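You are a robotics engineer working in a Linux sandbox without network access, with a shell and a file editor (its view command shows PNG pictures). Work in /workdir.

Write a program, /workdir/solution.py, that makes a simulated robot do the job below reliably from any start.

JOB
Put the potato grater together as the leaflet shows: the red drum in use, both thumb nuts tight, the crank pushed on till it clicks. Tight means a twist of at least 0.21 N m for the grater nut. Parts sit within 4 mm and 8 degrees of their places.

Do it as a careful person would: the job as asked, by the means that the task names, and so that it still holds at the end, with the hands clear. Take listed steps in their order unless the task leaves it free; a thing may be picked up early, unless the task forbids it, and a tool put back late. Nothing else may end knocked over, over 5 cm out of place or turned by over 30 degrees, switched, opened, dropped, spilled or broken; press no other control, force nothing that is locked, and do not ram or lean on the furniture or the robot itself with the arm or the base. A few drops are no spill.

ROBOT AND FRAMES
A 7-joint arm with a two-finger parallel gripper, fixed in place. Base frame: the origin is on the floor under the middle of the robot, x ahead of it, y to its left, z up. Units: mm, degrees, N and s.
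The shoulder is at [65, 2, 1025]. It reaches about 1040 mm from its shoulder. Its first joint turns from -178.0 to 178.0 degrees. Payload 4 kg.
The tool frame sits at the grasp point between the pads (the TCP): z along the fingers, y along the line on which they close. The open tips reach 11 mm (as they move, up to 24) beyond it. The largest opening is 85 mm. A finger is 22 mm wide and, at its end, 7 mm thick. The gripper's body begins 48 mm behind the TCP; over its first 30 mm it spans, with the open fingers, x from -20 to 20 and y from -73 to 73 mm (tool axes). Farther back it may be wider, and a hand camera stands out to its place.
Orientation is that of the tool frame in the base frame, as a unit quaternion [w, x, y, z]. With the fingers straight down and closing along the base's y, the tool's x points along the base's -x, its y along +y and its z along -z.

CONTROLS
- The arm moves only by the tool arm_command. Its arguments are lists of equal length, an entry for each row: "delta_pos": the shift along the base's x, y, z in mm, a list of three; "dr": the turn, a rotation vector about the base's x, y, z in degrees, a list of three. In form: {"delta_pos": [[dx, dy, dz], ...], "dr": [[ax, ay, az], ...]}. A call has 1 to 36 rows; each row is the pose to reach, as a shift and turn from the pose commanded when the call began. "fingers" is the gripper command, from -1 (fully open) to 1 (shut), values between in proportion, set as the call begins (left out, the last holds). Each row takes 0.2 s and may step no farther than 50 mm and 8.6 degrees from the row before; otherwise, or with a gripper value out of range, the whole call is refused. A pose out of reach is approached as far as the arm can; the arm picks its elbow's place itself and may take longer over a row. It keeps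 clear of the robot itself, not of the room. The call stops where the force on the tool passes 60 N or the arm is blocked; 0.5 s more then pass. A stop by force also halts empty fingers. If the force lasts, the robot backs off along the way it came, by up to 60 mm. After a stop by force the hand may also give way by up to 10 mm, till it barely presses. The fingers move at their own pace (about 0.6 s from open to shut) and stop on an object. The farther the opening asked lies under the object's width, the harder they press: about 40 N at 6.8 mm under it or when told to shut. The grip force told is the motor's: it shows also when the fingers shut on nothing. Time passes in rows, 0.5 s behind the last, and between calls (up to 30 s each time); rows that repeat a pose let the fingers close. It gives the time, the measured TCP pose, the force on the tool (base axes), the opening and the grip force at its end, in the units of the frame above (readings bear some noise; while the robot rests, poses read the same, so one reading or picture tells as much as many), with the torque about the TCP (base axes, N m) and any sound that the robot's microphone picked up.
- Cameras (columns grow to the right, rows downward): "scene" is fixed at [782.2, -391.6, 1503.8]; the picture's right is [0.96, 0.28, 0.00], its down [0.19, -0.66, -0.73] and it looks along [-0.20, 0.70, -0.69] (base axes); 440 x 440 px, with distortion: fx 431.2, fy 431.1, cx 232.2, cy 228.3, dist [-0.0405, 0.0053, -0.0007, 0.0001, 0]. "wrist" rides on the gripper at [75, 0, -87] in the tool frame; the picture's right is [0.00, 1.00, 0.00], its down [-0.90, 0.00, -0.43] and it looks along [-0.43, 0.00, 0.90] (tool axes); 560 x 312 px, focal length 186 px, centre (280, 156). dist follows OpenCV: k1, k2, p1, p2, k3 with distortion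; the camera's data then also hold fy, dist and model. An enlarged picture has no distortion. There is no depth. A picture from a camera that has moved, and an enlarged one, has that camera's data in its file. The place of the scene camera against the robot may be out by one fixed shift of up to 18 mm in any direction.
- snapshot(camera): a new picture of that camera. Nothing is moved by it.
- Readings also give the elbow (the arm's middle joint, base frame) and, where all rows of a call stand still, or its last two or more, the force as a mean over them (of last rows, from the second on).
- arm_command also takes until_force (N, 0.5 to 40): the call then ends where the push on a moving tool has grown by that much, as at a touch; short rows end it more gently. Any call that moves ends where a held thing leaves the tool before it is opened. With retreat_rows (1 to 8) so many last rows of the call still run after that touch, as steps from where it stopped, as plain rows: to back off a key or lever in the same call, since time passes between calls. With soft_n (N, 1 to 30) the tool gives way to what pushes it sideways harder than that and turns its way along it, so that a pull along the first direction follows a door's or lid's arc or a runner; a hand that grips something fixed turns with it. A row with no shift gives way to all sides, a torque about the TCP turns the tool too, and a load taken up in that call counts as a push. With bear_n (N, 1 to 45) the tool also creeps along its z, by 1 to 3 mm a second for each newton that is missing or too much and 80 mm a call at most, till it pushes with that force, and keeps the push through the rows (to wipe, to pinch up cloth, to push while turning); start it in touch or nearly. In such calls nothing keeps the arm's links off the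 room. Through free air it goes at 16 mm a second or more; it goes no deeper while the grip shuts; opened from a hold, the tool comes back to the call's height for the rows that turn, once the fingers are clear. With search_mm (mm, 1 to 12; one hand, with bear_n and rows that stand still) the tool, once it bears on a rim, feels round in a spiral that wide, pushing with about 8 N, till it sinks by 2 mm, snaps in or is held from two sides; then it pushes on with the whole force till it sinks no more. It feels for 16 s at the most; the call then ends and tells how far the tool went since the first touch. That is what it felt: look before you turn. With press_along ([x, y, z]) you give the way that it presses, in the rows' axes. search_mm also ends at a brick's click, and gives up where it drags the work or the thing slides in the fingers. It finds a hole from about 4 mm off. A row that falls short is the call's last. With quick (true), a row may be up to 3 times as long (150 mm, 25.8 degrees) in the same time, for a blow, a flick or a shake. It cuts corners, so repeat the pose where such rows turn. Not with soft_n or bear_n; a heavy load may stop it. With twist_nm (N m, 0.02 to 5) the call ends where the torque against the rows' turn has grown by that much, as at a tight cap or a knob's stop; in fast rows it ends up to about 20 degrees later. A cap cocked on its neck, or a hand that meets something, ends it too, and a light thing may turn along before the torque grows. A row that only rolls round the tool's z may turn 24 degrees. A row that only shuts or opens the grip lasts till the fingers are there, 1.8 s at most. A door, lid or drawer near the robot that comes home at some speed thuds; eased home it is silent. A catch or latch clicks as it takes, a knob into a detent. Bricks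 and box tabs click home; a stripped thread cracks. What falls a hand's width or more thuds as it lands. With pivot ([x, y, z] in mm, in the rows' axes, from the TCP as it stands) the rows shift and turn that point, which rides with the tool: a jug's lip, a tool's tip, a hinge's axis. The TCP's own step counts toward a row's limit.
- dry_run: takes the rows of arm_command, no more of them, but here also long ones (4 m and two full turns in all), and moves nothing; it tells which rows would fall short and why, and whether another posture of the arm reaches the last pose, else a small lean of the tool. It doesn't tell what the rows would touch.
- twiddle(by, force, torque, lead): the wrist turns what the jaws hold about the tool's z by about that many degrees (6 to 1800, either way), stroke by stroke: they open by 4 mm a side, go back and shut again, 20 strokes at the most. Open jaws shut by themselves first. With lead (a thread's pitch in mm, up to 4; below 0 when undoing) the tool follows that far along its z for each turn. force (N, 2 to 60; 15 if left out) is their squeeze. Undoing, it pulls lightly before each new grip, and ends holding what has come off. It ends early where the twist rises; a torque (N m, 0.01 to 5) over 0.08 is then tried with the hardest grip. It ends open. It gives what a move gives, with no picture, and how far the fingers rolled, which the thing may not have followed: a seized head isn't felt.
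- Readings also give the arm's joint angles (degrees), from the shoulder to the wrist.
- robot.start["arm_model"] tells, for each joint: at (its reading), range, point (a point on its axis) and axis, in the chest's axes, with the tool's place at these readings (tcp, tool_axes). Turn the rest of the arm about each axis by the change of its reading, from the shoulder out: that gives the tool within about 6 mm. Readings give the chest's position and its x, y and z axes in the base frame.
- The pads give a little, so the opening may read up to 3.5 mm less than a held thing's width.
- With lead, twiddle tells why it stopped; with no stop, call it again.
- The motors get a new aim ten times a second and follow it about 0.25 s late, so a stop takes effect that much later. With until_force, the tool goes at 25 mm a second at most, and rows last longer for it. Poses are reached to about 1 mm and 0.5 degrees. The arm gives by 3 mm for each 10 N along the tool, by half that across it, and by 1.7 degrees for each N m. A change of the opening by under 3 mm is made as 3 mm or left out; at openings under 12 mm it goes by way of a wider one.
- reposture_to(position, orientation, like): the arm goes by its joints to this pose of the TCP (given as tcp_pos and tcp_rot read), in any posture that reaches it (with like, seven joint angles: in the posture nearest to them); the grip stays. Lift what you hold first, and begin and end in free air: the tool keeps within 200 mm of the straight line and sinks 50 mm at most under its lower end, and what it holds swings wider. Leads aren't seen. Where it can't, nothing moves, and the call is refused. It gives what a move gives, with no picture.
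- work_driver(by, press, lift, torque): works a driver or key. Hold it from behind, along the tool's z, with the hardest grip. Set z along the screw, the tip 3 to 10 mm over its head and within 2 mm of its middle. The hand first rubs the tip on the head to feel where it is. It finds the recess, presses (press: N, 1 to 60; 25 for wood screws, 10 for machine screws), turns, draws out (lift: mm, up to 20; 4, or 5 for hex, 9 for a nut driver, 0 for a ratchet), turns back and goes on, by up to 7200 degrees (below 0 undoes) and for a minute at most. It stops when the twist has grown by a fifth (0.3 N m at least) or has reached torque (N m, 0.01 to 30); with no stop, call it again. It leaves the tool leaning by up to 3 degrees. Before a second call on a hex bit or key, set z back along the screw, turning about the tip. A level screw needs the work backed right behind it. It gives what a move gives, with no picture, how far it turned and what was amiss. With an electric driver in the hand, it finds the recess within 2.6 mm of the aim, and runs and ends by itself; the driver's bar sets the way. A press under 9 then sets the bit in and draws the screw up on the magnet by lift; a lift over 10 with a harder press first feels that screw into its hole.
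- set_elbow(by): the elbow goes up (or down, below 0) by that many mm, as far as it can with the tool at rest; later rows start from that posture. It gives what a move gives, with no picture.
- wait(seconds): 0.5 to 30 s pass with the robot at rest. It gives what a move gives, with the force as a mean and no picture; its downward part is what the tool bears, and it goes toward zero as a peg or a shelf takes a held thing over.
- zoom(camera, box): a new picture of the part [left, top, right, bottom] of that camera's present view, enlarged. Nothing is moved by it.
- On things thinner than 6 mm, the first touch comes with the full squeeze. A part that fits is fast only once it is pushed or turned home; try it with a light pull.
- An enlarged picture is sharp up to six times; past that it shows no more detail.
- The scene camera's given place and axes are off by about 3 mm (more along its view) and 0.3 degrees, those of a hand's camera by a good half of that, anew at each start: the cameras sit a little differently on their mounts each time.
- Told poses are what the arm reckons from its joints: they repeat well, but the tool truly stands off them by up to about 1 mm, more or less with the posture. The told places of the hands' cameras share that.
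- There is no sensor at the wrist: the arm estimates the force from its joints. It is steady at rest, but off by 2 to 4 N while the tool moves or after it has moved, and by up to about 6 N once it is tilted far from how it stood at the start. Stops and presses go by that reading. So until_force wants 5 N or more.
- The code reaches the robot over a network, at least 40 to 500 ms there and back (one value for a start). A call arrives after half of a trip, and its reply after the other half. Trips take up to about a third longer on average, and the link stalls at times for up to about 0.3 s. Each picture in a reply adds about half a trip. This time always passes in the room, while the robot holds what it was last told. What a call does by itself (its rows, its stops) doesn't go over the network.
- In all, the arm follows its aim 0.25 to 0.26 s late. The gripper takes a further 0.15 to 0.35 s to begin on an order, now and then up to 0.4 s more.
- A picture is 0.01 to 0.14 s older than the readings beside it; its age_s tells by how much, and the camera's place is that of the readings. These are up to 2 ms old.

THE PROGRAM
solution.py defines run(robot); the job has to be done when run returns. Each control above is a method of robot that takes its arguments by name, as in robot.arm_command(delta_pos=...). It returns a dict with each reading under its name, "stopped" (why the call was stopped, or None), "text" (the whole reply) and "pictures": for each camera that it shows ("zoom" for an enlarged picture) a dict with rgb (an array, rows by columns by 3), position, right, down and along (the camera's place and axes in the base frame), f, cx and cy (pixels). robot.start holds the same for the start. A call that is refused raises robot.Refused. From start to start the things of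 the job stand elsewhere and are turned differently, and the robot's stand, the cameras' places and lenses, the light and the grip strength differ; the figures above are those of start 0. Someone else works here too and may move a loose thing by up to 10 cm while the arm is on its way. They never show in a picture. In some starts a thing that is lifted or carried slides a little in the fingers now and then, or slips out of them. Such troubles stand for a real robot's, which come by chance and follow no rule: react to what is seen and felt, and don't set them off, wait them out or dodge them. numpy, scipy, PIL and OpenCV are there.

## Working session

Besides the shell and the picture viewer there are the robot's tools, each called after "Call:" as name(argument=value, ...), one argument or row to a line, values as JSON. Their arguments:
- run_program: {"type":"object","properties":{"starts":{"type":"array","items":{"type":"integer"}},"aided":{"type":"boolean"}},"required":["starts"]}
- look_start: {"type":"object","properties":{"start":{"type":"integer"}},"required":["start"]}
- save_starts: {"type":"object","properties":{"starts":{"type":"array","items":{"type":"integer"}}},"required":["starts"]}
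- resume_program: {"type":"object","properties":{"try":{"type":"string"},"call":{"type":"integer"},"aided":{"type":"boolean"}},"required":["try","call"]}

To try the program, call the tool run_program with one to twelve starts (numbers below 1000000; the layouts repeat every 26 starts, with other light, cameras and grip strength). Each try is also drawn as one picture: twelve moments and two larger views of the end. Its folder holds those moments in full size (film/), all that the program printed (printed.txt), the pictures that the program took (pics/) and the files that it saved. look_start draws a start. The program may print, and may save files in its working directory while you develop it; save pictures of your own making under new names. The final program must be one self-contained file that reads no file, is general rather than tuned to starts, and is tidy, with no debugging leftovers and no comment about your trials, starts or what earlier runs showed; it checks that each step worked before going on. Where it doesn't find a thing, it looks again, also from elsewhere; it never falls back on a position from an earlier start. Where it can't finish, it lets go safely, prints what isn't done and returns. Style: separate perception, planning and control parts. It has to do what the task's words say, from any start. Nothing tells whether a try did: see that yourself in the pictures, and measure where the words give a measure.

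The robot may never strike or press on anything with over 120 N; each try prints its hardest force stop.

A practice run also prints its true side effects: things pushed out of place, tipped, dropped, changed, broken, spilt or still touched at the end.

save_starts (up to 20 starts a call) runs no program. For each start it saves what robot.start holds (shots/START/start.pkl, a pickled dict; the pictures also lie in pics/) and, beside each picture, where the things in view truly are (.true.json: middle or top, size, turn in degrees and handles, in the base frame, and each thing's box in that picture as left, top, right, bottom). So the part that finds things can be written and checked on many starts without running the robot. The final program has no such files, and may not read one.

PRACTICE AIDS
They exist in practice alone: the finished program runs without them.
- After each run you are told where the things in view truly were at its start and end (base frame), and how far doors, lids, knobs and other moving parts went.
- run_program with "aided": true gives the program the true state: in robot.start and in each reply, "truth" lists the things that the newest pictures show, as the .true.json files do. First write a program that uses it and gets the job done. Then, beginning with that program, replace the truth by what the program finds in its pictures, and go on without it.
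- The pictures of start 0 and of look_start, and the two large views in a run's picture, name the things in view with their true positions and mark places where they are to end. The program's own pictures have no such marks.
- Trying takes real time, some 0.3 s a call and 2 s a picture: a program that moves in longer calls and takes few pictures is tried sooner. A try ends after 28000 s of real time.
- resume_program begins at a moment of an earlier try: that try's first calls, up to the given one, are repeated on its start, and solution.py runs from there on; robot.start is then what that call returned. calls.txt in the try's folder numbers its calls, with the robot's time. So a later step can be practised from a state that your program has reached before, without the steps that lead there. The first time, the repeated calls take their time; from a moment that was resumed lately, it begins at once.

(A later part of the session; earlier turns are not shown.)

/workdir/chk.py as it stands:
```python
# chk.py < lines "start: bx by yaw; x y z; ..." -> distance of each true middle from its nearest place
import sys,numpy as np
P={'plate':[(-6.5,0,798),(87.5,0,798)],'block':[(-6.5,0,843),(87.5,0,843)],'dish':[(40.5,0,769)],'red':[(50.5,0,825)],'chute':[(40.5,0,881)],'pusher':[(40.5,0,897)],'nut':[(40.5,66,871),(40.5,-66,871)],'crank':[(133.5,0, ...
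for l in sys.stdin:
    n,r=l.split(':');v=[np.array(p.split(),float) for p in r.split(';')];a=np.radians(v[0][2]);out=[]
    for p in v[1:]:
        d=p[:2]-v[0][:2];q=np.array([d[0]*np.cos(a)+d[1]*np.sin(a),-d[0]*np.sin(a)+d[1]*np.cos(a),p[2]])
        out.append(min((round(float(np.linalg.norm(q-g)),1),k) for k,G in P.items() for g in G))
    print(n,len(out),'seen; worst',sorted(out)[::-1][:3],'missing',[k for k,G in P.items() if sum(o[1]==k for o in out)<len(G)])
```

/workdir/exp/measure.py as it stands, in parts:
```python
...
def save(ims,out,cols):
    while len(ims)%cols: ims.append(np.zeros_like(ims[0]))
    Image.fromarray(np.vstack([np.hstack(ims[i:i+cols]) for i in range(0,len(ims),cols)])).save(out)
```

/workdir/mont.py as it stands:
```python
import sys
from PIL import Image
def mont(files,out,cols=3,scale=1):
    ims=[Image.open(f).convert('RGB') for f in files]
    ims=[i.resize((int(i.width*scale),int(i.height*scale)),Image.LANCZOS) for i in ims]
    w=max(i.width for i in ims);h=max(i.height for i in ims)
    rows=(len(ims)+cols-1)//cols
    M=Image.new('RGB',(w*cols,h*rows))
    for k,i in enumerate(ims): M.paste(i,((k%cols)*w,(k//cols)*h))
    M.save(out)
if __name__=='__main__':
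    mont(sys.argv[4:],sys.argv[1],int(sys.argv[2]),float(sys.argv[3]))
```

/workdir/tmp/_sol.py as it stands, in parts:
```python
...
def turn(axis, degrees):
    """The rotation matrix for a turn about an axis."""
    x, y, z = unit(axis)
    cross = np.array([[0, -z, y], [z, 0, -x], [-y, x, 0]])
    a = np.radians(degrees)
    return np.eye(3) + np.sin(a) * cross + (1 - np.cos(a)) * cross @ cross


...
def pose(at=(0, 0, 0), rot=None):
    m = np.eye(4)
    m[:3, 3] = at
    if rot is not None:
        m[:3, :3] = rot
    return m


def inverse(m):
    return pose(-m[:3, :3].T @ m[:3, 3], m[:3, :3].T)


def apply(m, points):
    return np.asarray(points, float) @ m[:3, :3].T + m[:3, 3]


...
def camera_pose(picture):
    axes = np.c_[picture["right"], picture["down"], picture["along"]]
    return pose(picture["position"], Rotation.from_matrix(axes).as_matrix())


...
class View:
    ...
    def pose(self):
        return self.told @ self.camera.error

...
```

View /workdir/tmp/m.png

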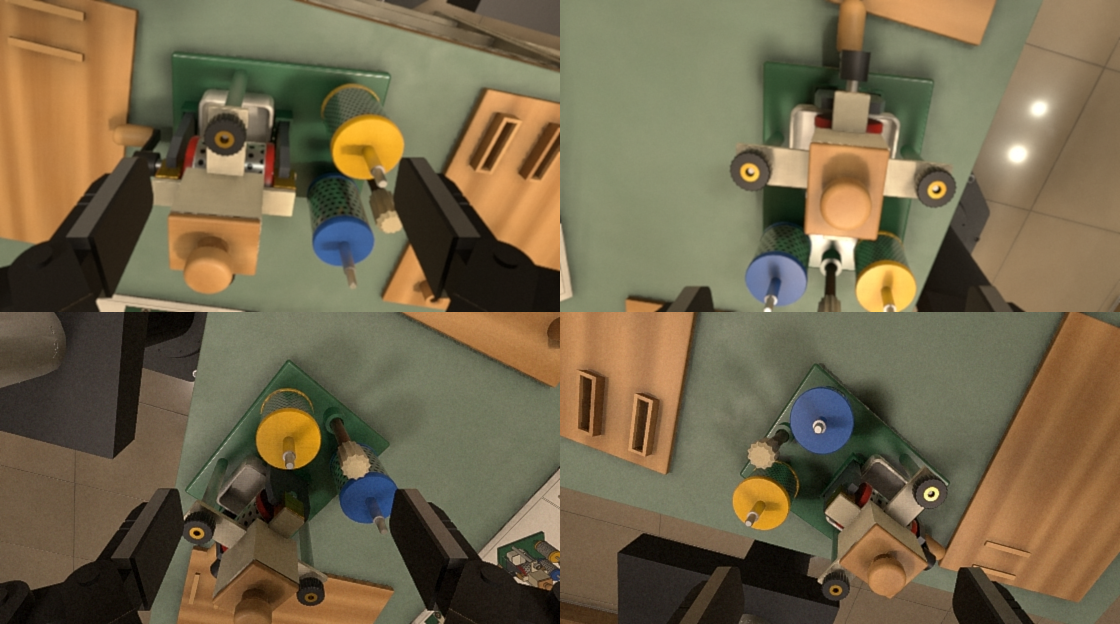

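```bash
cd /workdir; python3 - <<'E'
import numpy as np
D={19:(335,-282,-81,354,-415,343,-333),20:(308,309,52.5,389,415,338,349),21:(490,-212,179,357,-210,440,-212),22:(401,274,58,472,389,429,318),23:(470,298,160,343,343,422,316),24:(402,-209,-87,407,-341,405,-258),25:(429,327,51,515,430,461,367),
39:(340,436,-57,411,322,368,393),40:(389,-102,-67,440,-227,410,-149),41:(405,-224,165.5,275,-193,356,-211),42:(421,-136,30,537,-67,466,-111),43:(487,-264,-82,506,-399,495,-316),44:(377,-71,-111,329,-198,358,-119),45:(335,-282,-81,356,-413,341,-331)}
R=[]
for n,(x,y,a,cx,cy,dx,dy) in D.items():
    a=np.radians(a);M=np.array([[np.cos(a),np.sin(a)],[-np.sin(a),np.cos(a)]])
    R.append(np.r_[M@(cx-x,cy-y)-(133.5,0),M@(dx-x,dy-y)-(50.5,0)])
R=np.array(R);print(R.round(1).T);print(R.mean(0).round(2),R.std(0).round(2))
E
grep -h "INSEAT crank" runs/032_start*/log.txt | cut -c1-100; grep -h "MISFIT crank" runs/032_start*/log.txt | cut -c1-60 | tr '\n' ' '
```

```text
[[ 0.8 -0.1 -0.5  1.6  1.2 -1.4  0.7  0.8  1.5  0.1  1.5  2.8  2.3 -0.8]
 [-2.   0.3  0.3  0.7  1.2 -1.9 -2.  -2.5 -1.9  2.5  1.8  0.   0.7  0.2]
 [ 1.1 -0.5 -0.5  1.7  0.8 -1.4  0.7  0.8  1.   0.2  1.   2.1  1.1 -1.2]
 [-0.1  0.5  0.9 -0.4 -0.5  0.4  0.3  0.1  1.  -0.3 -0.8  0.7 -0.5 -1.7]]
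[ 0.75 -0.19  0.49 -0.04] [1.15 1.55 1.   0.72]
[450 953s] INSEAT crank q0.82 e0.78 c0.89 s6.8 [-0.  -0.7  1.3] 
[473 1111s] INSEAT crank q0.79 e0.75 c0.88 s7.5 [-15.   22.5  -0.4] 
[489 1148s] INSEAT crank q0.83 e0.79 c0.90 s6.8 [0.4 0.6 0.7] 
[603 1245s] INSEAT crank q0.78 e0.73 c0.87 s5.1 [ 0.2 -0.9 -1.3] 
[500 1076s] INSEAT crank q0.83 e0.80 c0.89 s6.9 [0.5 0.3 1.6] 
[478 1116s] INSEAT crank q0.86 e0.84 c0.89 s5.6 [ 0.6 -0.3  1.1] 
[494 1211s] INSEAT crank q0.83 e0.80 c0.90 s6.8 [ 0.2 -1.1 -0.2] 
[497 1110s] INSEAT crank q0.88 e0.88 c0.88 s5.5 [ 0.3 -1.9  1.9] 
[512 1131s] INSEAT crank q0.88 e0.88 c0.88 s5.5 [ 0.2 -1.6 -0.9] 
[527 1152s] INSEAT crank q0.87 e0.88 c0.86 s5.6 [ 0.3 -1.7  0.6] 
[450 953s] MISFIT crank [1.3 0.4 0.1] [622 1207s] MISFIT crank [1.5 1.2 0.8] [473 1111s] MISFIT crank [-0.4  1.1  0.9] [473 1111s] MISFIT crank [-0.4  1.1  0.9] [489 1148s] MISFIT crank [0.7 0.4 0.5] [635 1386s] MISFIT crank [0.7 0.7 0.5] [603 1245s] MISFIT crank [-1.3  0.2  0.1] [784 1510s] MISFIT crank [-1.6  0.6  0.2] [500 1076s] MISFIT crank [1.6 0.5 0.3] [645 1293s] MISFIT crank [1.8 0.6 0.5] [478 1116s] MISFIT crank [1.1 0.7 0.2] [620 1345s] MISFIT crank [1.5 0.7 0.7] [494 1211s] MISFIT crank [-0.2  0.6  0.4] [671 1548s] MISFIT crank [-0.5  1.   0.2] [497 1110s] MISFIT crank [1.9 0.3 0.4] [497 1110s] MISFIT crank [1.9 0.3 0.4] [512 1131s] MISFIT crank [-0.9  0.3  0.3] [512 1131s] MISFIT crank [-0.9  0.3  0.3] [527 1152s] MISFIT crank [0.6 0.6 0.3] [676 1392s] MISFIT crank [0.9 0.9 0.1] 
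```

Call:
run_program(
  starts=[46,47,48,49,50,51,52],
)

```text
start 46: the program ran to its end; ended at 1472 s after 668 calls; force stops 0; side effects: none; picture: runs/035_start46/film.png
truly, at the start (base frame, mm): grater base middle [307.0, 309.0, 807.0], turned 53.0 degrees; side plate middle [63.0, 496.0, 794.0], turned -46.0 degrees; bearing block middle [554.0, -11.0, 749.0], turned -20.0 degrees; fine drum middle [91.0, 650.0, 818.0], turned -85.0 degrees; side plate middle [105.0, 453.0, 794.0], turned -46.0 degrees; bearing block middle [570.0, 144.0, 762.0], turned 132.0 degrees; medium drum middle [330.0, 467.0, 768.0], turned -99.0 degrees; catch dish middle [4.0, 571.0, 765.0], turned -46.0 degrees; coarse drum middle [418.0, 108.0, 778.0], turned -134.0 degrees; feed chute middle [579.0, 273.0, 774.0], turned 46.0 degrees; potato pusher middle [211.0, 518.0, 788.0], turned -92.0 degrees; drum brush middle [163.0, 580.0, 810.0], turned -46.0 degrees; grater nut middle [685.0, 180.0, 759.0], turned -58.0 degrees; grater nut middle [731.0, 226.0, 751.0], turned 97.0 degrees; grater crank middle [489.0, 182.0, 761.0], turned 46.0 degrees; socket board middle [121.0, 594.0, 757.0], turned -46.0 degrees
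truly, at the end (base frame, mm): grater base middle [308.0, 309.0, 807.0], turned 52.0 degrees; side plate middle [362.0, 378.0, 798.0], turned -128.0 degrees; bearing block middle [362.0, 378.0, 843.0], turned -128.0 degrees; fine drum middle [307.0, 225.0, 824.0], turned 140.0 degrees; side plate middle [305.0, 303.0, 798.0], turned -128.0 degrees; bearing block middle [304.0, 303.0, 843.0], turned -128.0 degrees; medium drum middle [228.0, 285.0, 824.0], turned 154.0 degrees; catch dish middle [332.0, 341.0, 769.0], turned -128.0 degrees; coarse drum middle [340.0, 349.0, 825.0], turned -38.0 degrees; feed chute middle [334.0, 341.0, 881.0], turned -128.0 degrees; potato pusher middle [334.0, 341.0, 897.0], turned 52.0 degrees; drum brush middle [252.0, 237.0, 815.0], turned -61.0 degrees; grater nut middle [385.0, 300.0, 871.0], turned 26.0 degrees; grater nut middle [281.0, 381.0, 871.0], turned 166.0 degrees; grater crank middle [388.0, 416.0, 799.0], turned 143.0 degrees; parts board middle [528.0, 178.0, 747.0], turned -44.0 degrees
Setback in fitting the chute: the chute has been moved.
The grater is put together.

start 47: the program ran to its end; ended at 1394 s after 640 calls; force stops 0; side effects: none; picture: runs/035_start47/film.png
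truly, at the start (base frame, mm): grater base middle [490.0, -211.0, 807.0], turned 180.0 degrees; side plate middle [335.0, 50.0, 794.0], turned -88.0 degrees; bearing block middle [441.0, -646.0, 757.0], turned -172.0 degrees; fine drum middle [563.0, 127.0, 820.0], turned -88.0 degrees; side plate middle [337.0, -10.0, 794.0], turned -88.0 degrees; bearing block middle [440.0, -554.0, 762.0], turned -180.0 degrees; medium drum middle [425.0, -23.0, 818.0], turned 131.0 degrees; catch dish middle [296.0, 121.0, 765.0], turned -118.0 degrees; coarse drum middle [329.0, -480.0, 778.0], turned -180.0 degrees; feed chute middle [565.0, -492.0, 774.0], turned -158.0 degrees; potato pusher middle [475.0, 136.0, 788.0], turned 119.0 degrees; drum brush middle [466.0, 44.0, 810.0], turned -88.0 degrees; grater nut middle [535.0, -614.0, 759.0], turned -92.0 degrees; grater nut middle [476.0, -640.0, 751.0], turned 15.0 degrees; grater crank middle [431.0, -479.0, 761.0], turned 0.0 degrees; socket board middle [445.0, 83.0, 757.0], turned -88.0 degrees
truly, at the end (base frame, mm): grater base middle [490.0, -212.0, 807.0], turned 179.0 degrees; side plate middle [497.0, -211.0, 798.0], turned 180.0 degrees; bearing block middle [404.0, -211.0, 843.0], turned 180.0 degrees; fine drum middle [559.0, -162.0, 824.0], turned -13.0 degrees; side plate middle [403.0, -211.0, 798.0], turned 180.0 degrees; bearing block middle [497.0, -211.0, 843.0], turned 180.0 degrees; medium drum middle [558.0, -262.0, 824.0], turned 146.0 degrees; catch dish middle [450.0, -211.0, 769.0], turned 180.0 degrees; coarse drum middle [439.0, -211.0, 825.0], turned 90.0 degrees; feed chute middle [450.0, -212.0, 881.0], turned 179.0 degrees; potato pusher middle [450.0, -211.0, 897.0], turned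 -1.0 degrees; drum brush middle [582.0, -212.0, 815.0], turned -88.0 degrees; grater nut middle [449.0, -277.0, 871.0], turned -36.0 degrees; grater nut middle [450.0, -145.0, 871.0], turned 17.0 degrees; grater crank middle [355.0, -211.0, 799.0], turned -84.0 degrees; potato grater leaflet middle [759.0, -160.0, 873.0], turned -94.0 degrees
The grater is put together.

start 48: the program ran to its end; ended at 1492 s after 691 calls; force stops 0; side effects: none; picture: runs/035_start48/film.png
truly, at the start (base frame, mm): grater base middle [401.0, 274.0, 807.0], turned 58.0 degrees; side plate middle [166.0, 416.0, 794.0], turned -39.0 degrees; bearing block middle [533.0, -63.0, 749.0], turned -174.0 degrees; fine drum middle [257.0, 639.0, 820.0], turned -39.0 degrees; side plate middle [213.0, 378.0, 794.0], turned -39.0 degrees; bearing block middle [710.0, 41.0, 762.0], turned 153.0 degrees; medium drum middle [342.0, 570.0, 820.0], turned -39.0 degrees; catch dish middle [78.0, 464.0, 765.0], turned -42.0 degrees; coarse drum middle [509.0, 42.0, 778.0], turned -136.0 degrees; feed chute middle [676.0, 203.0, 774.0], turned 44.0 degrees; potato pusher middle [216.0, 560.0, 788.0], turned 121.0 degrees; drum brush middle [256.0, 511.0, 810.0], turned -39.0 degrees; grater nut middle [781.0, 99.0, 759.0], turned 26.0 degrees; grater nut middle [676.0, -23.0, 752.0], turned -68.0 degrees; grater crank middle [582.0, 114.0, 761.0], turned 44.0 degrees; socket board middle [212.0, 521.0, 757.0], turned -39.0 degrees
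truly, at the end (base frame, mm): grater base middle [401.0, 274.0, 807.0], turned 58.0 degrees; side plate middle [447.0, 348.0, 798.0], turned -122.0 degrees; bearing block middle [447.0, 349.0, 843.0], turned -122.0 degrees; fine drum middle [407.0, 191.0, 824.0], turned -25.0 degrees; side plate middle [398.0, 268.0, 798.0], turned -122.0 degrees; bearing block middle [398.0, 268.0, 843.0], turned -122.0 degrees; medium drum middle [323.0, 243.0, 824.0], turned -24.0 degrees; catch dish middle [423.0, 308.0, 769.0], turned -121.0 degrees; coarse drum middle [428.0, 318.0, 825.0], turned -32.0 degrees; feed chute middle [422.0, 309.0, 881.0], turned 58.0 degrees; potato pusher middle [422.0, 309.0, 897.0], turned 58.0 degrees; drum brush middle [353.0, 196.0, 815.0], turned -23.0 degrees; grater nut middle [478.0, 273.0, 871.0], turned -113.0 degrees; grater nut middle [366.0, 343.0, 871.0], turned 93.0 degrees; grater crank middle [473.0, 389.0, 799.0], turned -32.0 degrees; socket board middle [212.0, 521.0, 757.0], turned -39.0 degrees
Setback in fitting the block: the block slipped out.
Setback in fitting the crank: the crank slipped out.
The grater is put together.

start 49: the program ran to its end; ended at 1316 s after 641 calls; force stops 0; side effects: none; picture: runs/035_start49/film.png
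truly, at the start (base frame, mm): grater base middle [470.0, 298.0, 807.0], turned 160.0 degrees; side plate middle [222.0, 444.0, 794.0], turned -46.0 degrees; bearing block middle [660.0, -85.0, 762.0], turned -55.0 degrees; fine drum middle [339.0, 606.0, 818.0], turned 21.0 degrees; side plate middle [264.0, 401.0, 794.0], turned -46.0 degrees; bearing block middle [669.0, 41.0, 762.0], turned 162.0 degrees; medium drum middle [418.0, 530.0, 818.0], turned -165.0 degrees; catch dish middle [147.0, 494.0, 765.0], turned 126.0 degrees; coarse drum middle [566.0, 23.0, 778.0], turned -137.0 degrees; feed chute middle [735.0, 181.0, 774.0], turned 43.0 degrees; potato pusher middle [220.0, 572.0, 788.0], turned 120.0 degrees; drum brush middle [323.0, 527.0, 810.0], turned -46.0 degrees; grater nut middle [696.0, -15.0, 759.0], turned -33.0 degrees; grater nut middle [870.0, 152.0, 754.0], turned 136.0 degrees; grater crank middle [640.0, 94.0, 761.0], turned 43.0 degrees; socket board middle [281.0, 542.0, 757.0], turned -46.0 degrees
truly, at the end (base frame, mm): grater base middle [470.0, 298.0, 807.0], turned 160.0 degrees; side plate middle [477.0, 296.0, 798.0], turned 160.0 degrees; bearing block middle [478.0, 297.0, 843.0], turned -20.0 degrees; fine drum middle [551.0, 322.0, 824.0], turned 96.0 degrees; side plate middle [389.0, 328.0, 798.0], turned 160.0 degrees; bearing block middle [388.0, 328.0, 843.0], turned 160.0 degrees; medium drum middle [517.0, 228.0, 824.0], turned -150.0 degrees; catch dish middle [432.0, 312.0, 769.0], turned -20.0 degrees; coarse drum middle [424.0, 316.0, 825.0], turned 70.0 degrees; feed chute middle [434.0, 312.0, 881.0], turned 160.0 degrees; potato pusher middle [434.0, 312.0, 897.0], turned 160.0 degrees; drum brush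 middle [557.0, 267.0, 815.0], turned -46.0 degrees; grater nut middle [455.0, 374.0, 871.0], turned 12.0 degrees; grater nut middle [410.0, 250.0, 871.0], turned -130.0 degrees; grater crank middle [345.0, 343.0, 799.0], turned -109.0 degrees; potato grater leaflet middle [754.0, 502.0, 873.0], turned -51.0 degrees
Setback in fitting the plate: stopped in row 8: the held thing left the tool.
The grater is put together.

start 50: the program ran to its end; ended at 1265 s after 627 calls; force stops 0; side effects: none; picture: runs/035_start50/film.png
truly, at the start (base frame, mm): grater base middle [402.0, -209.0, 807.0], turned -87.0 degrees; side plate middle [312.0, 69.0, 794.0], turned -103.0 degrees; bearing block middle [239.0, -637.0, 752.0], turned -100.0 degrees; fine drum middle [493.0, 231.0, 768.0], turned -148.0 degrees; side plate middle [299.0, 11.0, 794.0], turned -103.0 degrees; bearing block middle [478.0, -592.0, 762.0], turned 165.0 degrees; medium drum middle [416.0, -74.0, 769.0], turned -91.0 degrees; catch dish middle [337.0, 129.0, 765.0], turned 70.0 degrees; coarse drum middle [289.0, -474.0, 778.0], turned 179.0 degrees; feed chute middle [517.0, -458.0, 774.0], turned -177.0 degrees; potato pusher middle [455.0, 134.0, 788.0], turned -103.0 degrees; drum brush middle [434.0, 35.0, 811.0], turned -105.0 degrees; grater nut middle [420.0, -572.0, 759.0], turned -2.0 degrees; grater nut middle [506.0, -649.0, 749.0], turned -49.0 degrees; grater crank middle [392.0, -475.0, 761.0], turned -1.0 degrees; parts board middle [416.0, -506.0, 747.0], turned -91.0 degrees
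truly, at the end (base frame, mm): grater base middle [402.0, -209.0, 807.0], turned -87.0 degrees; side plate middle [401.0, -202.0, 798.0], turned 93.0 degrees; bearing block middle [400.0, -201.0, 843.0], turned -87.0 degrees; fine drum middle [348.0, -143.0, 824.0], turned -159.0 degrees; side plate middle [406.0, -296.0, 798.0], turned 93.0 degrees; bearing block middle [406.0, -295.0, 843.0], turned -87.0 degrees; medium drum middle [449.0, -138.0, 824.0], turned -23.0 degrees; catch dish middle [404.0, -249.0, 769.0], turned -87.0 degrees; coarse drum middle [405.0, -260.0, 825.0], turned -177.0 degrees; feed chute middle [405.0, -248.0, 881.0], turned -87.0 degrees; potato pusher middle [404.0, -248.0, 897.0], turned -87.0 degrees; drum brush middle [397.0, -117.0, 815.0], turned 137.0 degrees; grater nut middle [338.0, -252.0, 871.0], turned 148.0 degrees; grater nut middle [470.0, -245.0, 871.0], turned 39.0 degrees; grater crank middle [407.0, -344.0, 799.0], turned -177.0 degrees; potato grater leaflet middle [752.0, -147.0, 873.0], turned -93.0 degrees
Setback in fitting the plate: the plate has slid in the fingers.
The grater is put together.

start 51: the program ran to its end; ended at 1439 s after 605 calls; force stops 0; side effects: none; picture: runs/035_start51/film.png
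truly, at the start (base frame, mm): grater base middle [430.0, 327.0, 807.0], turned 51.0 degrees; side plate middle [209.0, 422.0, 794.0], turned -47.0 degrees; bearing block middle [623.0, -116.0, 762.0], turned -35.0 degrees; fine drum middle [199.0, 541.0, 818.0], turned -22.0 degrees; side plate middle [250.0, 379.0, 794.0], turned -47.0 degrees; bearing block middle [654.0, -5.0, 762.0], turned -69.0 degrees; medium drum middle [323.0, 429.0, 818.0], turned -84.0 degrees; catch dish middle [114.0, 457.0, 765.0], turned 51.0 degrees; coarse drum middle [521.0, -10.0, 778.0], turned -132.0 degrees; feed chute middle [677.0, 185.0, 774.0], turned -130.0 degrees; potato pusher middle [354.0, 544.0, 788.0], turned 106.0 degrees; drum brush middle [311.0, 504.0, 810.0], turned -47.0 degrees; grater nut middle [746.0, 24.0, 759.0], turned -46.0 degrees; grater nut middle [800.0, 97.0, 759.0], turned -83.0 degrees; grater crank middle [589.0, 66.0, 761.0], turned 48.0 degrees; parts board middle [629.0, 63.0, 747.0], turned -42.0 degrees
truly, at the end (base frame, mm): grater base middle [428.0, 327.0, 807.0], turned 52.0 degrees; side plate middle [425.0, 321.0, 798.0], turned -128.0 degrees; bearing block middle [483.0, 395.0, 843.0], turned 52.0 degrees; fine drum middle [426.0, 243.0, 824.0], turned -21.0 degrees; side plate middle [483.0, 395.0, 798.0], turned 52.0 degrees; bearing block middle [424.0, 321.0, 843.0], turned 51.0 degrees; medium drum middle [347.0, 305.0, 824.0], turned -84.0 degrees; catch dish middle [453.0, 359.0, 769.0], turned 52.0 degrees; coarse drum middle [460.0, 365.0, 825.0], turned -38.0 degrees; feed chute middle [454.0, 359.0, 881.0], turned 51.0 degrees; potato pusher middle [454.0, 359.0, 897.0], turned -129.0 degrees; drum brush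 middle [371.0, 255.0, 815.0], turned -47.0 degrees; grater nut middle [505.0, 317.0, 871.0], turned -146.0 degrees; grater nut middle [402.0, 399.0, 871.0], turned 21.0 degrees; grater crank middle [512.0, 430.0, 799.0], turned -40.0 degrees; socket board middle [269.0, 519.0, 757.0], turned -47.0 degrees
The grater is put together.

start 52: the program ran to its end; ended at 1680 s after 714 calls; force stops 0; side effects: none; picture: runs/035_start52/film.png
truly, at the start (base frame, mm): grater base middle [550.0, 334.0, 807.0], turned 133.0 degrees; side plate middle [252.0, 435.0, 794.0], turned -44.0 degrees; bearing block middle [645.0, -62.0, 749.0], turned -32.0 degrees; fine drum middle [309.0, 578.0, 818.0], turned -134.0 degrees; side plate middle [295.0, 393.0, 794.0], turned -44.0 degrees; bearing block middle [872.0, 113.0, 762.0], turned -81.0 degrees; medium drum middle [402.0, 483.0, 818.0], turned -90.0 degrees; catch dish middle [217.0, 514.0, 765.0], turned 36.0 degrees; coarse drum middle [631.0, 76.0, 778.0], turned -145.0 degrees; feed chute middle [820.0, 209.0, 774.0], turned 35.0 degrees; potato pusher middle [508.0, 531.0, 783.0], turned -35.0 degrees; drum brush middle [349.0, 521.0, 810.0], turned -44.0 degrees; grater nut middle [727.0, 51.0, 759.0], turned -36.0 degrees; grater nut middle [945.0, 129.0, 759.0], turned 123.0 degrees; grater crank middle [714.0, 135.0, 761.0], turned 35.0 degrees; socket board middle [307.0, 535.0, 757.0], turned -44.0 degrees
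truly, at the end (base frame, mm): grater base middle [550.0, 334.0, 807.0], turned 133.0 degrees; side plate middle [491.0, 398.0, 798.0], turned 133.0 degrees; bearing block middle [554.0, 330.0, 843.0], turned 133.0 degrees; fine drum middle [632.0, 319.0, 824.0], turned -74.0 degrees; side plate middle [554.0, 329.0, 798.0], turned 133.0 degrees; medium drum middle [559.0, 251.0, 824.0], turned 123.0 degrees; catch dish middle [523.0, 364.0, 769.0], turned -47.0 degrees; coarse drum middle [516.0, 370.0, 825.0], turned 43.0 degrees; feed chute middle [522.0, 364.0, 881.0], turned -47.0 degrees; potato pusher middle [522.0, 364.0, 897.0], turned -47.0 degrees; drum brush middle [612.0, 267.0, 815.0], turned -59.0 degrees; grater nut middle [571.0, 408.0, 871.0], turned -102.0 degrees; grater nut middle [474.0, 319.0, 871.0], turned 130.0 degrees; parts board middle [752.0, 124.0, 747.0], turned -55.0 degrees; potato grater leaflet middle [703.0, 645.0, 873.0], turned -37.0 degrees
Setback in fitting the chute: the chute slipped out.
The grater is put together.
```

```bash
cd /workdir; python3 chk.py <<'E'
46:308 309 52;362 378 798;362 378 843;307 225 824;305 303 798;304 303 843;228 285 824;332 341 769;340 349 825;334 341 881;334 341 897;252 237 815;385 300 871;281 381 871;388 416 799
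47:490 -212 179.5;497 -211 798;404 -211 843;559 -162 824;403 -211 798;497 -211 843;558 -262 824;450 -211 769;439 -211 825;450 -212 881;450 -211 897;582 -212 815;449 -277 871;450 -145 871;355 -211 799
48:401 274 58;447 348 798;447 349 843;407 191 824;398 268 798;398 268 843;323 243 824;423 308 769;428 318 825;422 309 881;422 309 897;353 196 815;478 273 871;366 343 871;473 389 799
49:470 298 160;477 296 798;478 297 843;551 322 824;389 328 798;388 328 843;517 228 824;432 312 769;424 316 825;434 312 881;434 312 897;557 267 815;455 374 871;410 250 871;345 343 799
50:402 -209 -87;401 -202 798;400 -201 843;348 -143 824;406 -296 798;406 -295 843;449 -138 824;404 -249 769;405 -260 825;405 -248 881;404 -248 897;397 -117 815;338 -252 871;470 -245 871;407 -344 799
51:428 327 52;425 321 798;483 395 843;426 243 824;483 395 798;424 321 843;347 305 824;453 359 769;460 365 825;454 359 881;454 359 897;371 255 815;505 317 871;402 399 871;512 430 799
52:550 334 133;491 398 798;554 330 843;632 319 824;554 329 798;559 251 824;523 364 769;516 370 825;522 364 881;522 364 897;612 267 815;571 408 871;474 319 871
E
python3 mont.py tmp/m.png 2 1 $(ls runs/035_start52/pics/*zoom.png | tail -4)
```

```text
46 14 seen; worst [(2.8, 'crank'), (1.9, 'blue'), (1.3, 'plate')] missing []
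47 14 seen; worst [(1.5, 'crank'), (1.5, 'block'), (1.2, 'yellow')] missing []
48 14 seen; worst [(2.2, 'crank'), (1.2, 'red'), (1.0, 'yellow')] missing []
49 14 seen; worst [(2.3, 'block'), (2.1, 'pusher'), (2.1, 'chute')] missing []
50 14 seen; worst [(2.6, 'crank'), (2.2, 'block'), (1.7, 'chute')] missing []
51 14 seen; worst [(2.8, 'crank'), (2.0, 'red'), (1.5, 'plate')] missing []
52 12 seen; worst [(1.0, 'red'), (0.9, 'block'), (0.7, 'yellow')] missing ['block', 'crank']
```

View /workdir/tmp/m.png

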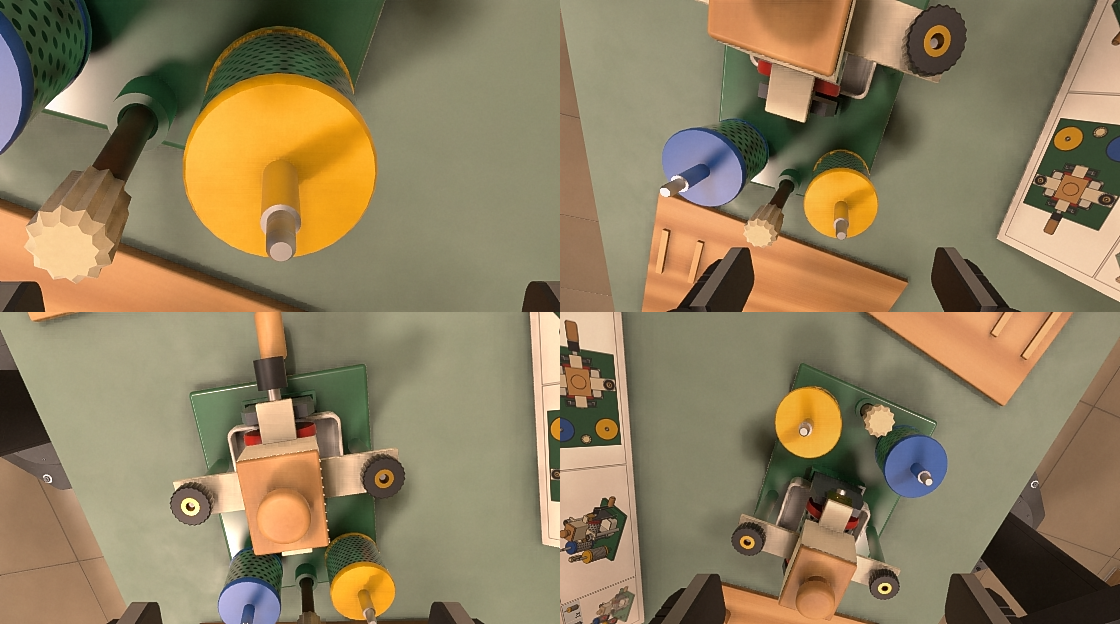

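```bash
cd /workdir; export OMP_NUM_THREADS=1; python3 - <<'E'
import sys
sys.argv=['x']
exec(open('exp/P.py').read())
run='035_start52';base=pose((550,334,740),turn(Z,133));pt=apply(base,np.array([87.5,0,103.]));ims=[]
for f in sorted(glob.glob(f'runs/{run}/pics/*zoom.json'))[-110:]:
    p=json.load(open(f));l=apply(inverse(camera_pose(p)),pt);u=l[:2]/l[2]*p['f']+(p['cx'],p['cy'])
    if p['f']>700 and np.abs(u-(280,156)).max()<40: ims.append(f[:-4]+'png')
print(ims);save([np.array(Image.open(f).convert('RGB').resize((420,234))) for f in ims[-2:]],'tmp/m.png',2)
E
```

```text
['runs/035_start52/pics/627_zoom.png', 'runs/035_start52/pics/630_zoom.png']
```

View /workdir/tmp/m.png

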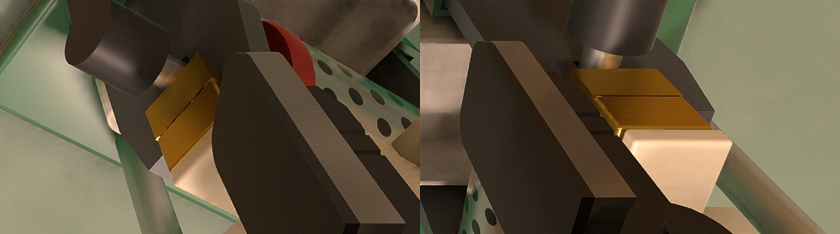

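Call:
run_program(
  starts=[53,54,55,56,57,58],
)

```text
start 53: the program ran to its end; ended at 1317 s after 635 calls; force stops 0; side effects: none; picture: runs/036_start53/film.png
truly, at the start (base frame, mm): grater base middle [385.0, -168.0, 807.0], turned 108.0 degrees; side plate middle [352.0, 94.0, 794.0], turned -80.0 degrees; bearing block middle [312.0, -570.0, 762.0], turned -46.0 degrees; fine drum middle [588.0, 143.0, 818.0], turned 89.0 degrees; side plate middle [362.0, 35.0, 794.0], turned -80.0 degrees; bearing block middle [459.0, -486.0, 762.0], turned -115.0 degrees; medium drum middle [557.0, 53.0, 818.0], turned -58.0 degrees; catch dish middle [345.0, 190.0, 765.0], turned -80.0 degrees; coarse drum middle [329.0, -430.0, 778.0], turned -180.0 degrees; feed chute middle [571.0, -514.0, 774.0], turned 162.0 degrees; potato pusher middle [465.0, 186.0, 788.0], turned -96.0 degrees; drum brush middle [482.0, 107.0, 810.0], turned -80.0 degrees; grater nut middle [374.0, -590.0, 752.0], turned 9.0 degrees; grater nut middle [458.0, -590.0, 751.0], turned 172.0 degrees; grater crank middle [431.0, -429.0, 761.0], turned 0.0 degrees; socket board middle [455.0, 143.0, 757.0], turned -80.0 degrees
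truly, at the end (base frame, mm): grater base middle [385.0, -168.0, 807.0], turned 108.0 degrees; side plate middle [387.0, -175.0, 798.0], turned 108.0 degrees; bearing block middle [358.0, -86.0, 843.0], turned -72.0 degrees; fine drum middle [454.0, -217.0, 824.0], turned 164.0 degrees; side plate middle [358.0, -86.0, 798.0], turned 108.0 degrees; bearing block middle [387.0, -175.0, 843.0], turned -72.0 degrees; medium drum middle [359.0, -248.0, 824.0], turned -44.0 degrees; catch dish middle [372.0, -129.0, 769.0], turned -72.0 degrees; coarse drum middle [369.0, -120.0, 825.0], turned 18.0 degrees; feed chute middle [373.0, -130.0, 881.0], turned -72.0 degrees; potato pusher middle [373.0, -129.0, 897.0], turned -72.0 degrees; drum brush middle [414.0, -255.0, 815.0], turned -80.0 degrees; grater nut middle [310.0, -151.0, 871.0], turned 177.0 degrees; grater nut middle [435.0, -110.0, 871.0], turned -132.0 degrees; grater crank middle [344.0, -40.0, 799.0], turned 15.0 degrees; potato grater leaflet middle [778.0, -222.0, 873.0], turned -92.0 degrees
Setback in fitting the chute: the chute has slid in the fingers.
The grater is put together.

start 54: the program ran to its end; ended at 1337 s after 626 calls; force stops 0; side effects: none; picture: runs/036_start54/film.png
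truly, at the start (base frame, mm): grater base middle [339.0, -142.0, 807.0], turned 60.0 degrees; side plate middle [309.0, 107.0, 794.0], turned -81.0 degrees; bearing block middle [228.0, -570.0, 749.0], turned 136.0 degrees; fine drum middle [470.0, 154.0, 779.0], turned 127.0 degrees; side plate middle [319.0, 48.0, 794.0], turned -81.0 degrees; bearing block middle [439.0, -569.0, 762.0], turned -120.0 degrees; medium drum middle [542.0, 105.0, 820.0], turned -81.0 degrees; catch dish middle [268.0, 180.0, 765.0], turned 27.0 degrees; coarse drum middle [286.0, -418.0, 778.0], turned 179.0 degrees; feed chute middle [518.0, -421.0, 774.0], turned -1.0 degrees; potato pusher middle [402.0, 177.0, 788.0], turned 96.0 degrees; drum brush middle [442.0, 116.0, 811.0], turned -80.0 degrees; grater nut middle [385.0, -480.0, 759.0], turned 168.0 degrees; grater nut middle [559.0, -558.0, 759.0], turned -102.0 degrees; grater crank middle [388.0, -419.0, 761.0], turned -1.0 degrees; socket board middle [413.0, 155.0, 757.0], turned -81.0 degrees
truly, at the end (base frame, mm): grater base middle [339.0, -142.0, 807.0], turned 60.0 degrees; side plate middle [336.0, -148.0, 798.0], turned 60.0 degrees; bearing block middle [382.0, -66.0, 843.0], turned 60.0 degrees; fine drum middle [348.0, -225.0, 824.0], turned 86.0 degrees; side plate middle [382.0, -66.0, 798.0], turned -120.0 degrees; bearing block middle [336.0, -148.0, 843.0], turned 60.0 degrees; medium drum middle [262.0, -176.0, 824.0], turned -111.0 degrees; catch dish middle [360.0, -108.0, 769.0], turned -120.0 degrees; coarse drum middle [365.0, -97.0, 825.0], turned -29.0 degrees; feed chute middle [359.0, -107.0, 881.0], turned 60.0 degrees; potato pusher middle [360.0, -108.0, 897.0], turned 60.0 degrees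; drum brush middle [294.0, -222.0, 815.0], turned -105.0 degrees; grater nut middle [416.0, -140.0, 871.0], turned 124.0 degrees; grater nut middle [302.0, -74.0, 871.0], turned -116.0 degrees; grater crank middle [405.0, -24.0, 799.0], turned 151.0 degrees; potato grater leaflet middle [721.0, -170.0, 873.0], turned -90.0 degrees
Setback in fitting the nut: the nut has been moved.
The grater is put together.

start 55: the program ran to its end; ended at 1392 s after 648 calls; force stops 0; side effects: none; picture: runs/036_start55/film.png
truly, at the start (base frame, mm): grater base middle [494.0, -102.0, 807.0], turned -24.0 degrees; side plate middle [349.0, 152.0, 794.0], turned -87.0 degrees; bearing block middle [292.0, -490.0, 762.0], turned 171.0 degrees; fine drum middle [709.0, 203.0, 768.0], turned 158.0 degrees; side plate middle [352.0, 92.0, 794.0], turned -87.0 degrees; bearing block middle [393.0, -461.0, 762.0], turned 85.0 degrees; medium drum middle [477.0, 73.0, 818.0], turned 132.0 degrees; catch dish middle [353.0, 247.0, 765.0], turned -87.0 degrees; coarse drum middle [329.0, -380.0, 778.0], turned -180.0 degrees; feed chute middle [560.0, -380.0, 774.0], turned 0.0 degrees; potato pusher middle [468.0, 253.0, 788.0], turned -87.0 degrees; drum brush middle [479.0, 149.0, 810.0], turned -87.0 degrees; grater nut middle [490.0, -539.0, 753.0], turned -33.0 degrees; grater nut middle [600.0, -498.0, 759.0], turned -90.0 degrees; grater crank middle [431.0, -379.0, 761.0], turned 0.0 degrees; socket board middle [457.0, 188.0, 757.0], turned -87.0 degrees
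truly, at the end (base frame, mm): grater base middle [494.0, -102.0, 807.0], turned -24.0 degrees; side plate middle [488.0, -99.0, 798.0], turned 156.0 degrees; bearing block middle [573.0, -139.0, 843.0], turned 155.0 degrees; fine drum middle [411.0, -120.0, 824.0], turned 95.0 degrees; side plate middle [573.0, -138.0, 798.0], turned 156.0 degrees; bearing block middle [487.0, -99.0, 843.0], turned 156.0 degrees; medium drum middle [453.0, -28.0, 824.0], turned 12.0 degrees; catch dish middle [531.0, -118.0, 769.0], turned -23.0 degrees; coarse drum middle [539.0, -123.0, 825.0], turned -115.0 degrees; feed chute middle [531.0, -119.0, 881.0], turned 156.0 degrees; potato pusher middle [530.0, -119.0, 897.0], turned -25.0 degrees; drum brush middle [410.0, -64.0, 815.0], turned 138.0 degrees; grater nut middle [558.0, -59.0, 871.0], turned -57.0 degrees; grater nut middle [503.0, -179.0, 871.0], turned -16.0 degrees; grater crank middle [616.0, -156.0, 799.0], turned 66.0 degrees; potato grater leaflet middle [788.0, -44.0, 873.0], turned -98.0 degrees
Setback in fitting the chute: the chute has slid in the fingers.
The grater is put together.

start 56: the program ran to its end; ended at 1409 s after 664 calls; force stops 0; side effects: none; picture: runs/036_start56/film.png
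truly, at the start (base frame, mm): grater base middle [460.0, -193.0, 807.0], turned 73.0 degrees; side plate middle [342.0, 61.0, 794.0], turned -90.0 degrees; bearing block middle [550.0, -644.0, 752.0], turned 122.0 degrees; fine drum middle [533.0, 306.0, 767.0], turned -161.0 degrees; side plate middle [343.0, 1.0, 794.0], turned -90.0 degrees; bearing block middle [474.0, -541.0, 762.0], turned -85.0 degrees; medium drum middle [449.0, -9.0, 818.0], turned -98.0 degrees; catch dish middle [329.0, 160.0, 765.0], turned -137.0 degrees; coarse drum middle [340.0, -482.0, 778.0], turned -179.0 degrees; feed chute middle [572.0, -479.0, 774.0], turned 1.0 degrees; potato pusher middle [467.0, 157.0, 788.0], turned -90.0 degrees; drum brush middle [472.0, 52.0, 810.0], turned -90.0 degrees; grater nut middle [412.0, -615.0, 759.0], turned 160.0 degrees; grater nut middle [627.0, -608.0, 759.0], turned 116.0 degrees; grater crank middle [443.0, -480.0, 761.0], turned 1.0 degrees; parts board middle [467.0, -511.0, 747.0], turned -89.0 degrees
truly, at the end (base frame, mm): grater base middle [460.0, -193.0, 807.0], turned 73.0 degrees; side plate middle [458.0, -199.0, 798.0], turned -107.0 degrees; bearing block middle [459.0, -200.0, 843.0], turned -107.0 degrees; fine drum middle [488.0, -272.0, 824.0], turned -111.0 degrees; side plate middle [484.0, -110.0, 798.0], turned 73.0 degrees; bearing block middle [485.0, -109.0, 843.0], turned 74.0 degrees; medium drum middle [393.0, -243.0, 824.0], turned 54.0 degrees; catch dish middle [472.0, -154.0, 769.0], turned -106.0 degrees; coarse drum middle [474.0, -146.0, 825.0], turned -16.0 degrees; feed chute middle [471.0, -154.0, 881.0], turned 73.0 degrees; potato pusher middle [472.0, -153.0, 897.0], turned -107.0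 degrees; drum brush middle [434.0, -281.0, 815.0], turned -104.0 degrees; grater nut middle [535.0, -173.0, 871.0], turned 132.0 degrees; grater nut middle [408.0, -135.0, 871.0], turned -105.0 degrees; grater crank middle [495.0, -65.0, 799.0], turned 164.0 degrees; potato grater leaflet middle [761.0, -135.0, 873.0], turned -85.0 degrees
Setback in fitting the block: the block does not go in.
Setback in fitting the block: the block does not go in.
The grater is put together.

start 57: the program ran to its end; ended at 1329 s after 630 calls; force stops 0; side effects: none; picture: runs/036_start57/film.png
truly, at the start (base frame, mm): grater base middle [447.0, 284.0, 807.0], turned -22.0 degrees; side plate middle [188.0, 420.0, 794.0], turned -50.0 degrees; bearing block middle [623.0, -67.0, 762.0], turned -49.0 degrees; fine drum middle [342.0, 564.0, 818.0], turned 34.0 degrees; side plate middle [226.0, 374.0, 794.0], turned -50.0 degrees; bearing block middle [677.0, 51.0, 762.0], turned 132.0 degrees; medium drum middle [301.0, 418.0, 818.0], turned -103.0 degrees; catch dish middle [135.0, 500.0, 765.0], turned -50.0 degrees; coarse drum middle [537.0, 15.0, 778.0], turned -139.0 degrees; feed chute middle [713.0, 166.0, 774.0], turned 41.0 degrees; potato pusher middle [246.0, 553.0, 788.0], turned 25.0 degrees; drum brush middle [294.0, 495.0, 810.0], turned -50.0 degrees; grater nut middle [733.0, -6.0, 759.0], turned -65.0 degrees; grater nut middle [847.0, 118.0, 751.0], turned -21.0 degrees; grater crank middle [615.0, 82.0, 761.0], turned 41.0 degrees; socket board middle [253.0, 513.0, 757.0], turned -50.0 degrees
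truly, at the end (base frame, mm): grater base middle [447.0, 284.0, 807.0], turned -22.0 degrees; side plate middle [440.0, 286.0, 798.0], turned 158.0 degrees; bearing block middle [528.0, 251.0, 843.0], turned -22.0 degrees; fine drum middle [365.0, 263.0, 824.0], turned -176.0 degrees; side plate middle [528.0, 251.0, 798.0], turned -22.0 degrees; bearing block middle [439.0, 286.0, 843.0], turned 158.0 degrees; medium drum middle [402.0, 355.0, 824.0], turned 93.0 degrees; catch dish middle [484.0, 269.0, 769.0], turned -21.0 degrees; coarse drum middle [494.0, 264.0, 825.0], turned -112.0 degrees; feed chute middle [484.0, 268.0, 881.0], turned 158.0 degrees; potato pusher middle [483.0, 269.0, 897.0], turned -20.0 degrees; drum brush middle [361.0, 317.0, 815.0], turned 130.0 degrees; grater nut middle [459.0, 207.0, 871.0], turned 94.0 degrees; grater nut middle [508.0, 330.0, 871.0], turned -62.0 degrees; grater crank middle [573.0, 235.0, 799.0], turned 68.0 degrees; potato grater leaflet middle [668.0, 528.0, 873.0], turned -48.0 degrees
Setback in fitting the block: the fingers did not close on the block.
Setback in fitting the chute: the chute has slid in the fingers.
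The grater is put together.

start 58: the program ran to its end; ended at 1557 s after 792 calls; force stops 0; side effects: none; picture: runs/036_start58/film.png
truly, at the start (base frame, mm): grater base middle [513.0, 202.0, 807.0], turned 126.0 degrees; side plate middle [241.0, 326.0, 794.0], turned -52.0 degrees; bearing block middle [643.0, -158.0, 762.0], turned -102.0 degrees; fine drum middle [413.0, 276.0, 789.0], turned -135.0 degrees; side plate middle [278.0, 279.0, 794.0], turned -52.0 degrees; bearing block middle [702.0, -133.0, 762.0], turned 161.0 degrees; medium drum middle [383.0, 412.0, 811.0], turned 163.0 degrees; catch dish middle [170.0, 376.0, 765.0], turned 102.0 degrees; coarse drum middle [602.0, -60.0, 778.0], turned -138.0 degrees; feed chute middle [773.0, 96.0, 774.0], turned 42.0 degrees; potato pusher middle [351.0, 496.0, 788.0], turned 168.0 degrees; drum brush middle [344.0, 397.0, 813.0], turned -54.0 degrees; grater nut middle [714.0, -78.0, 759.0], turned -167.0 degrees; grater nut middle [900.0, 38.0, 759.0], turned 34.0 degrees; grater crank middle [677.0, 10.0, 761.0], turned 42.0 degrees; socket board middle [309.0, 418.0, 757.0], turned -52.0 degrees
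truly, at the end (base frame, mm): grater base middle [513.0, 202.0, 807.0], turned 126.0 degrees; side plate middle [461.0, 271.0, 798.0], turned -54.0 degrees; bearing block middle [516.0, 196.0, 843.0], turned 126.0 degrees; fine drum middle [593.0, 177.0, 824.0], turned 168.0 degrees; side plate middle [516.0, 196.0, 798.0], turned 126.0 degrees; bearing block middle [462.0, 271.0, 843.0], turned 126.0 degrees; medium drum middle [513.0, 118.0, 824.0], turned 93.0 degrees; catch dish middle [489.0, 235.0, 769.0], turned 126.0 degrees; coarse drum middle [484.0, 242.0, 825.0], turned 36.0 degrees; feed chute middle [488.0, 233.0, 881.0], turned 126.0 degrees; potato pusher middle [489.0, 234.0, 897.0], turned 126.0 degrees; drum brush middle [568.0, 127.0, 815.0], turned 157.0 degrees; grater nut middle [542.0, 273.0, 871.0], turned -55.0 degrees; grater nut middle [436.0, 195.0, 871.0], turned 1.0 degrees; grater crank middle [432.0, 307.0, 799.0], turned -143.0 degrees; potato grater leaflet middle [716.0, 458.0, 873.0], turned -49.0 degrees
Setback in fitting the nut: the nut slipped out.
Setback in fitting the brush: the brush slipped out.
Setback in fitting the brush: the brush is not to be seen where it can be taken.
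The grater is put together.
```

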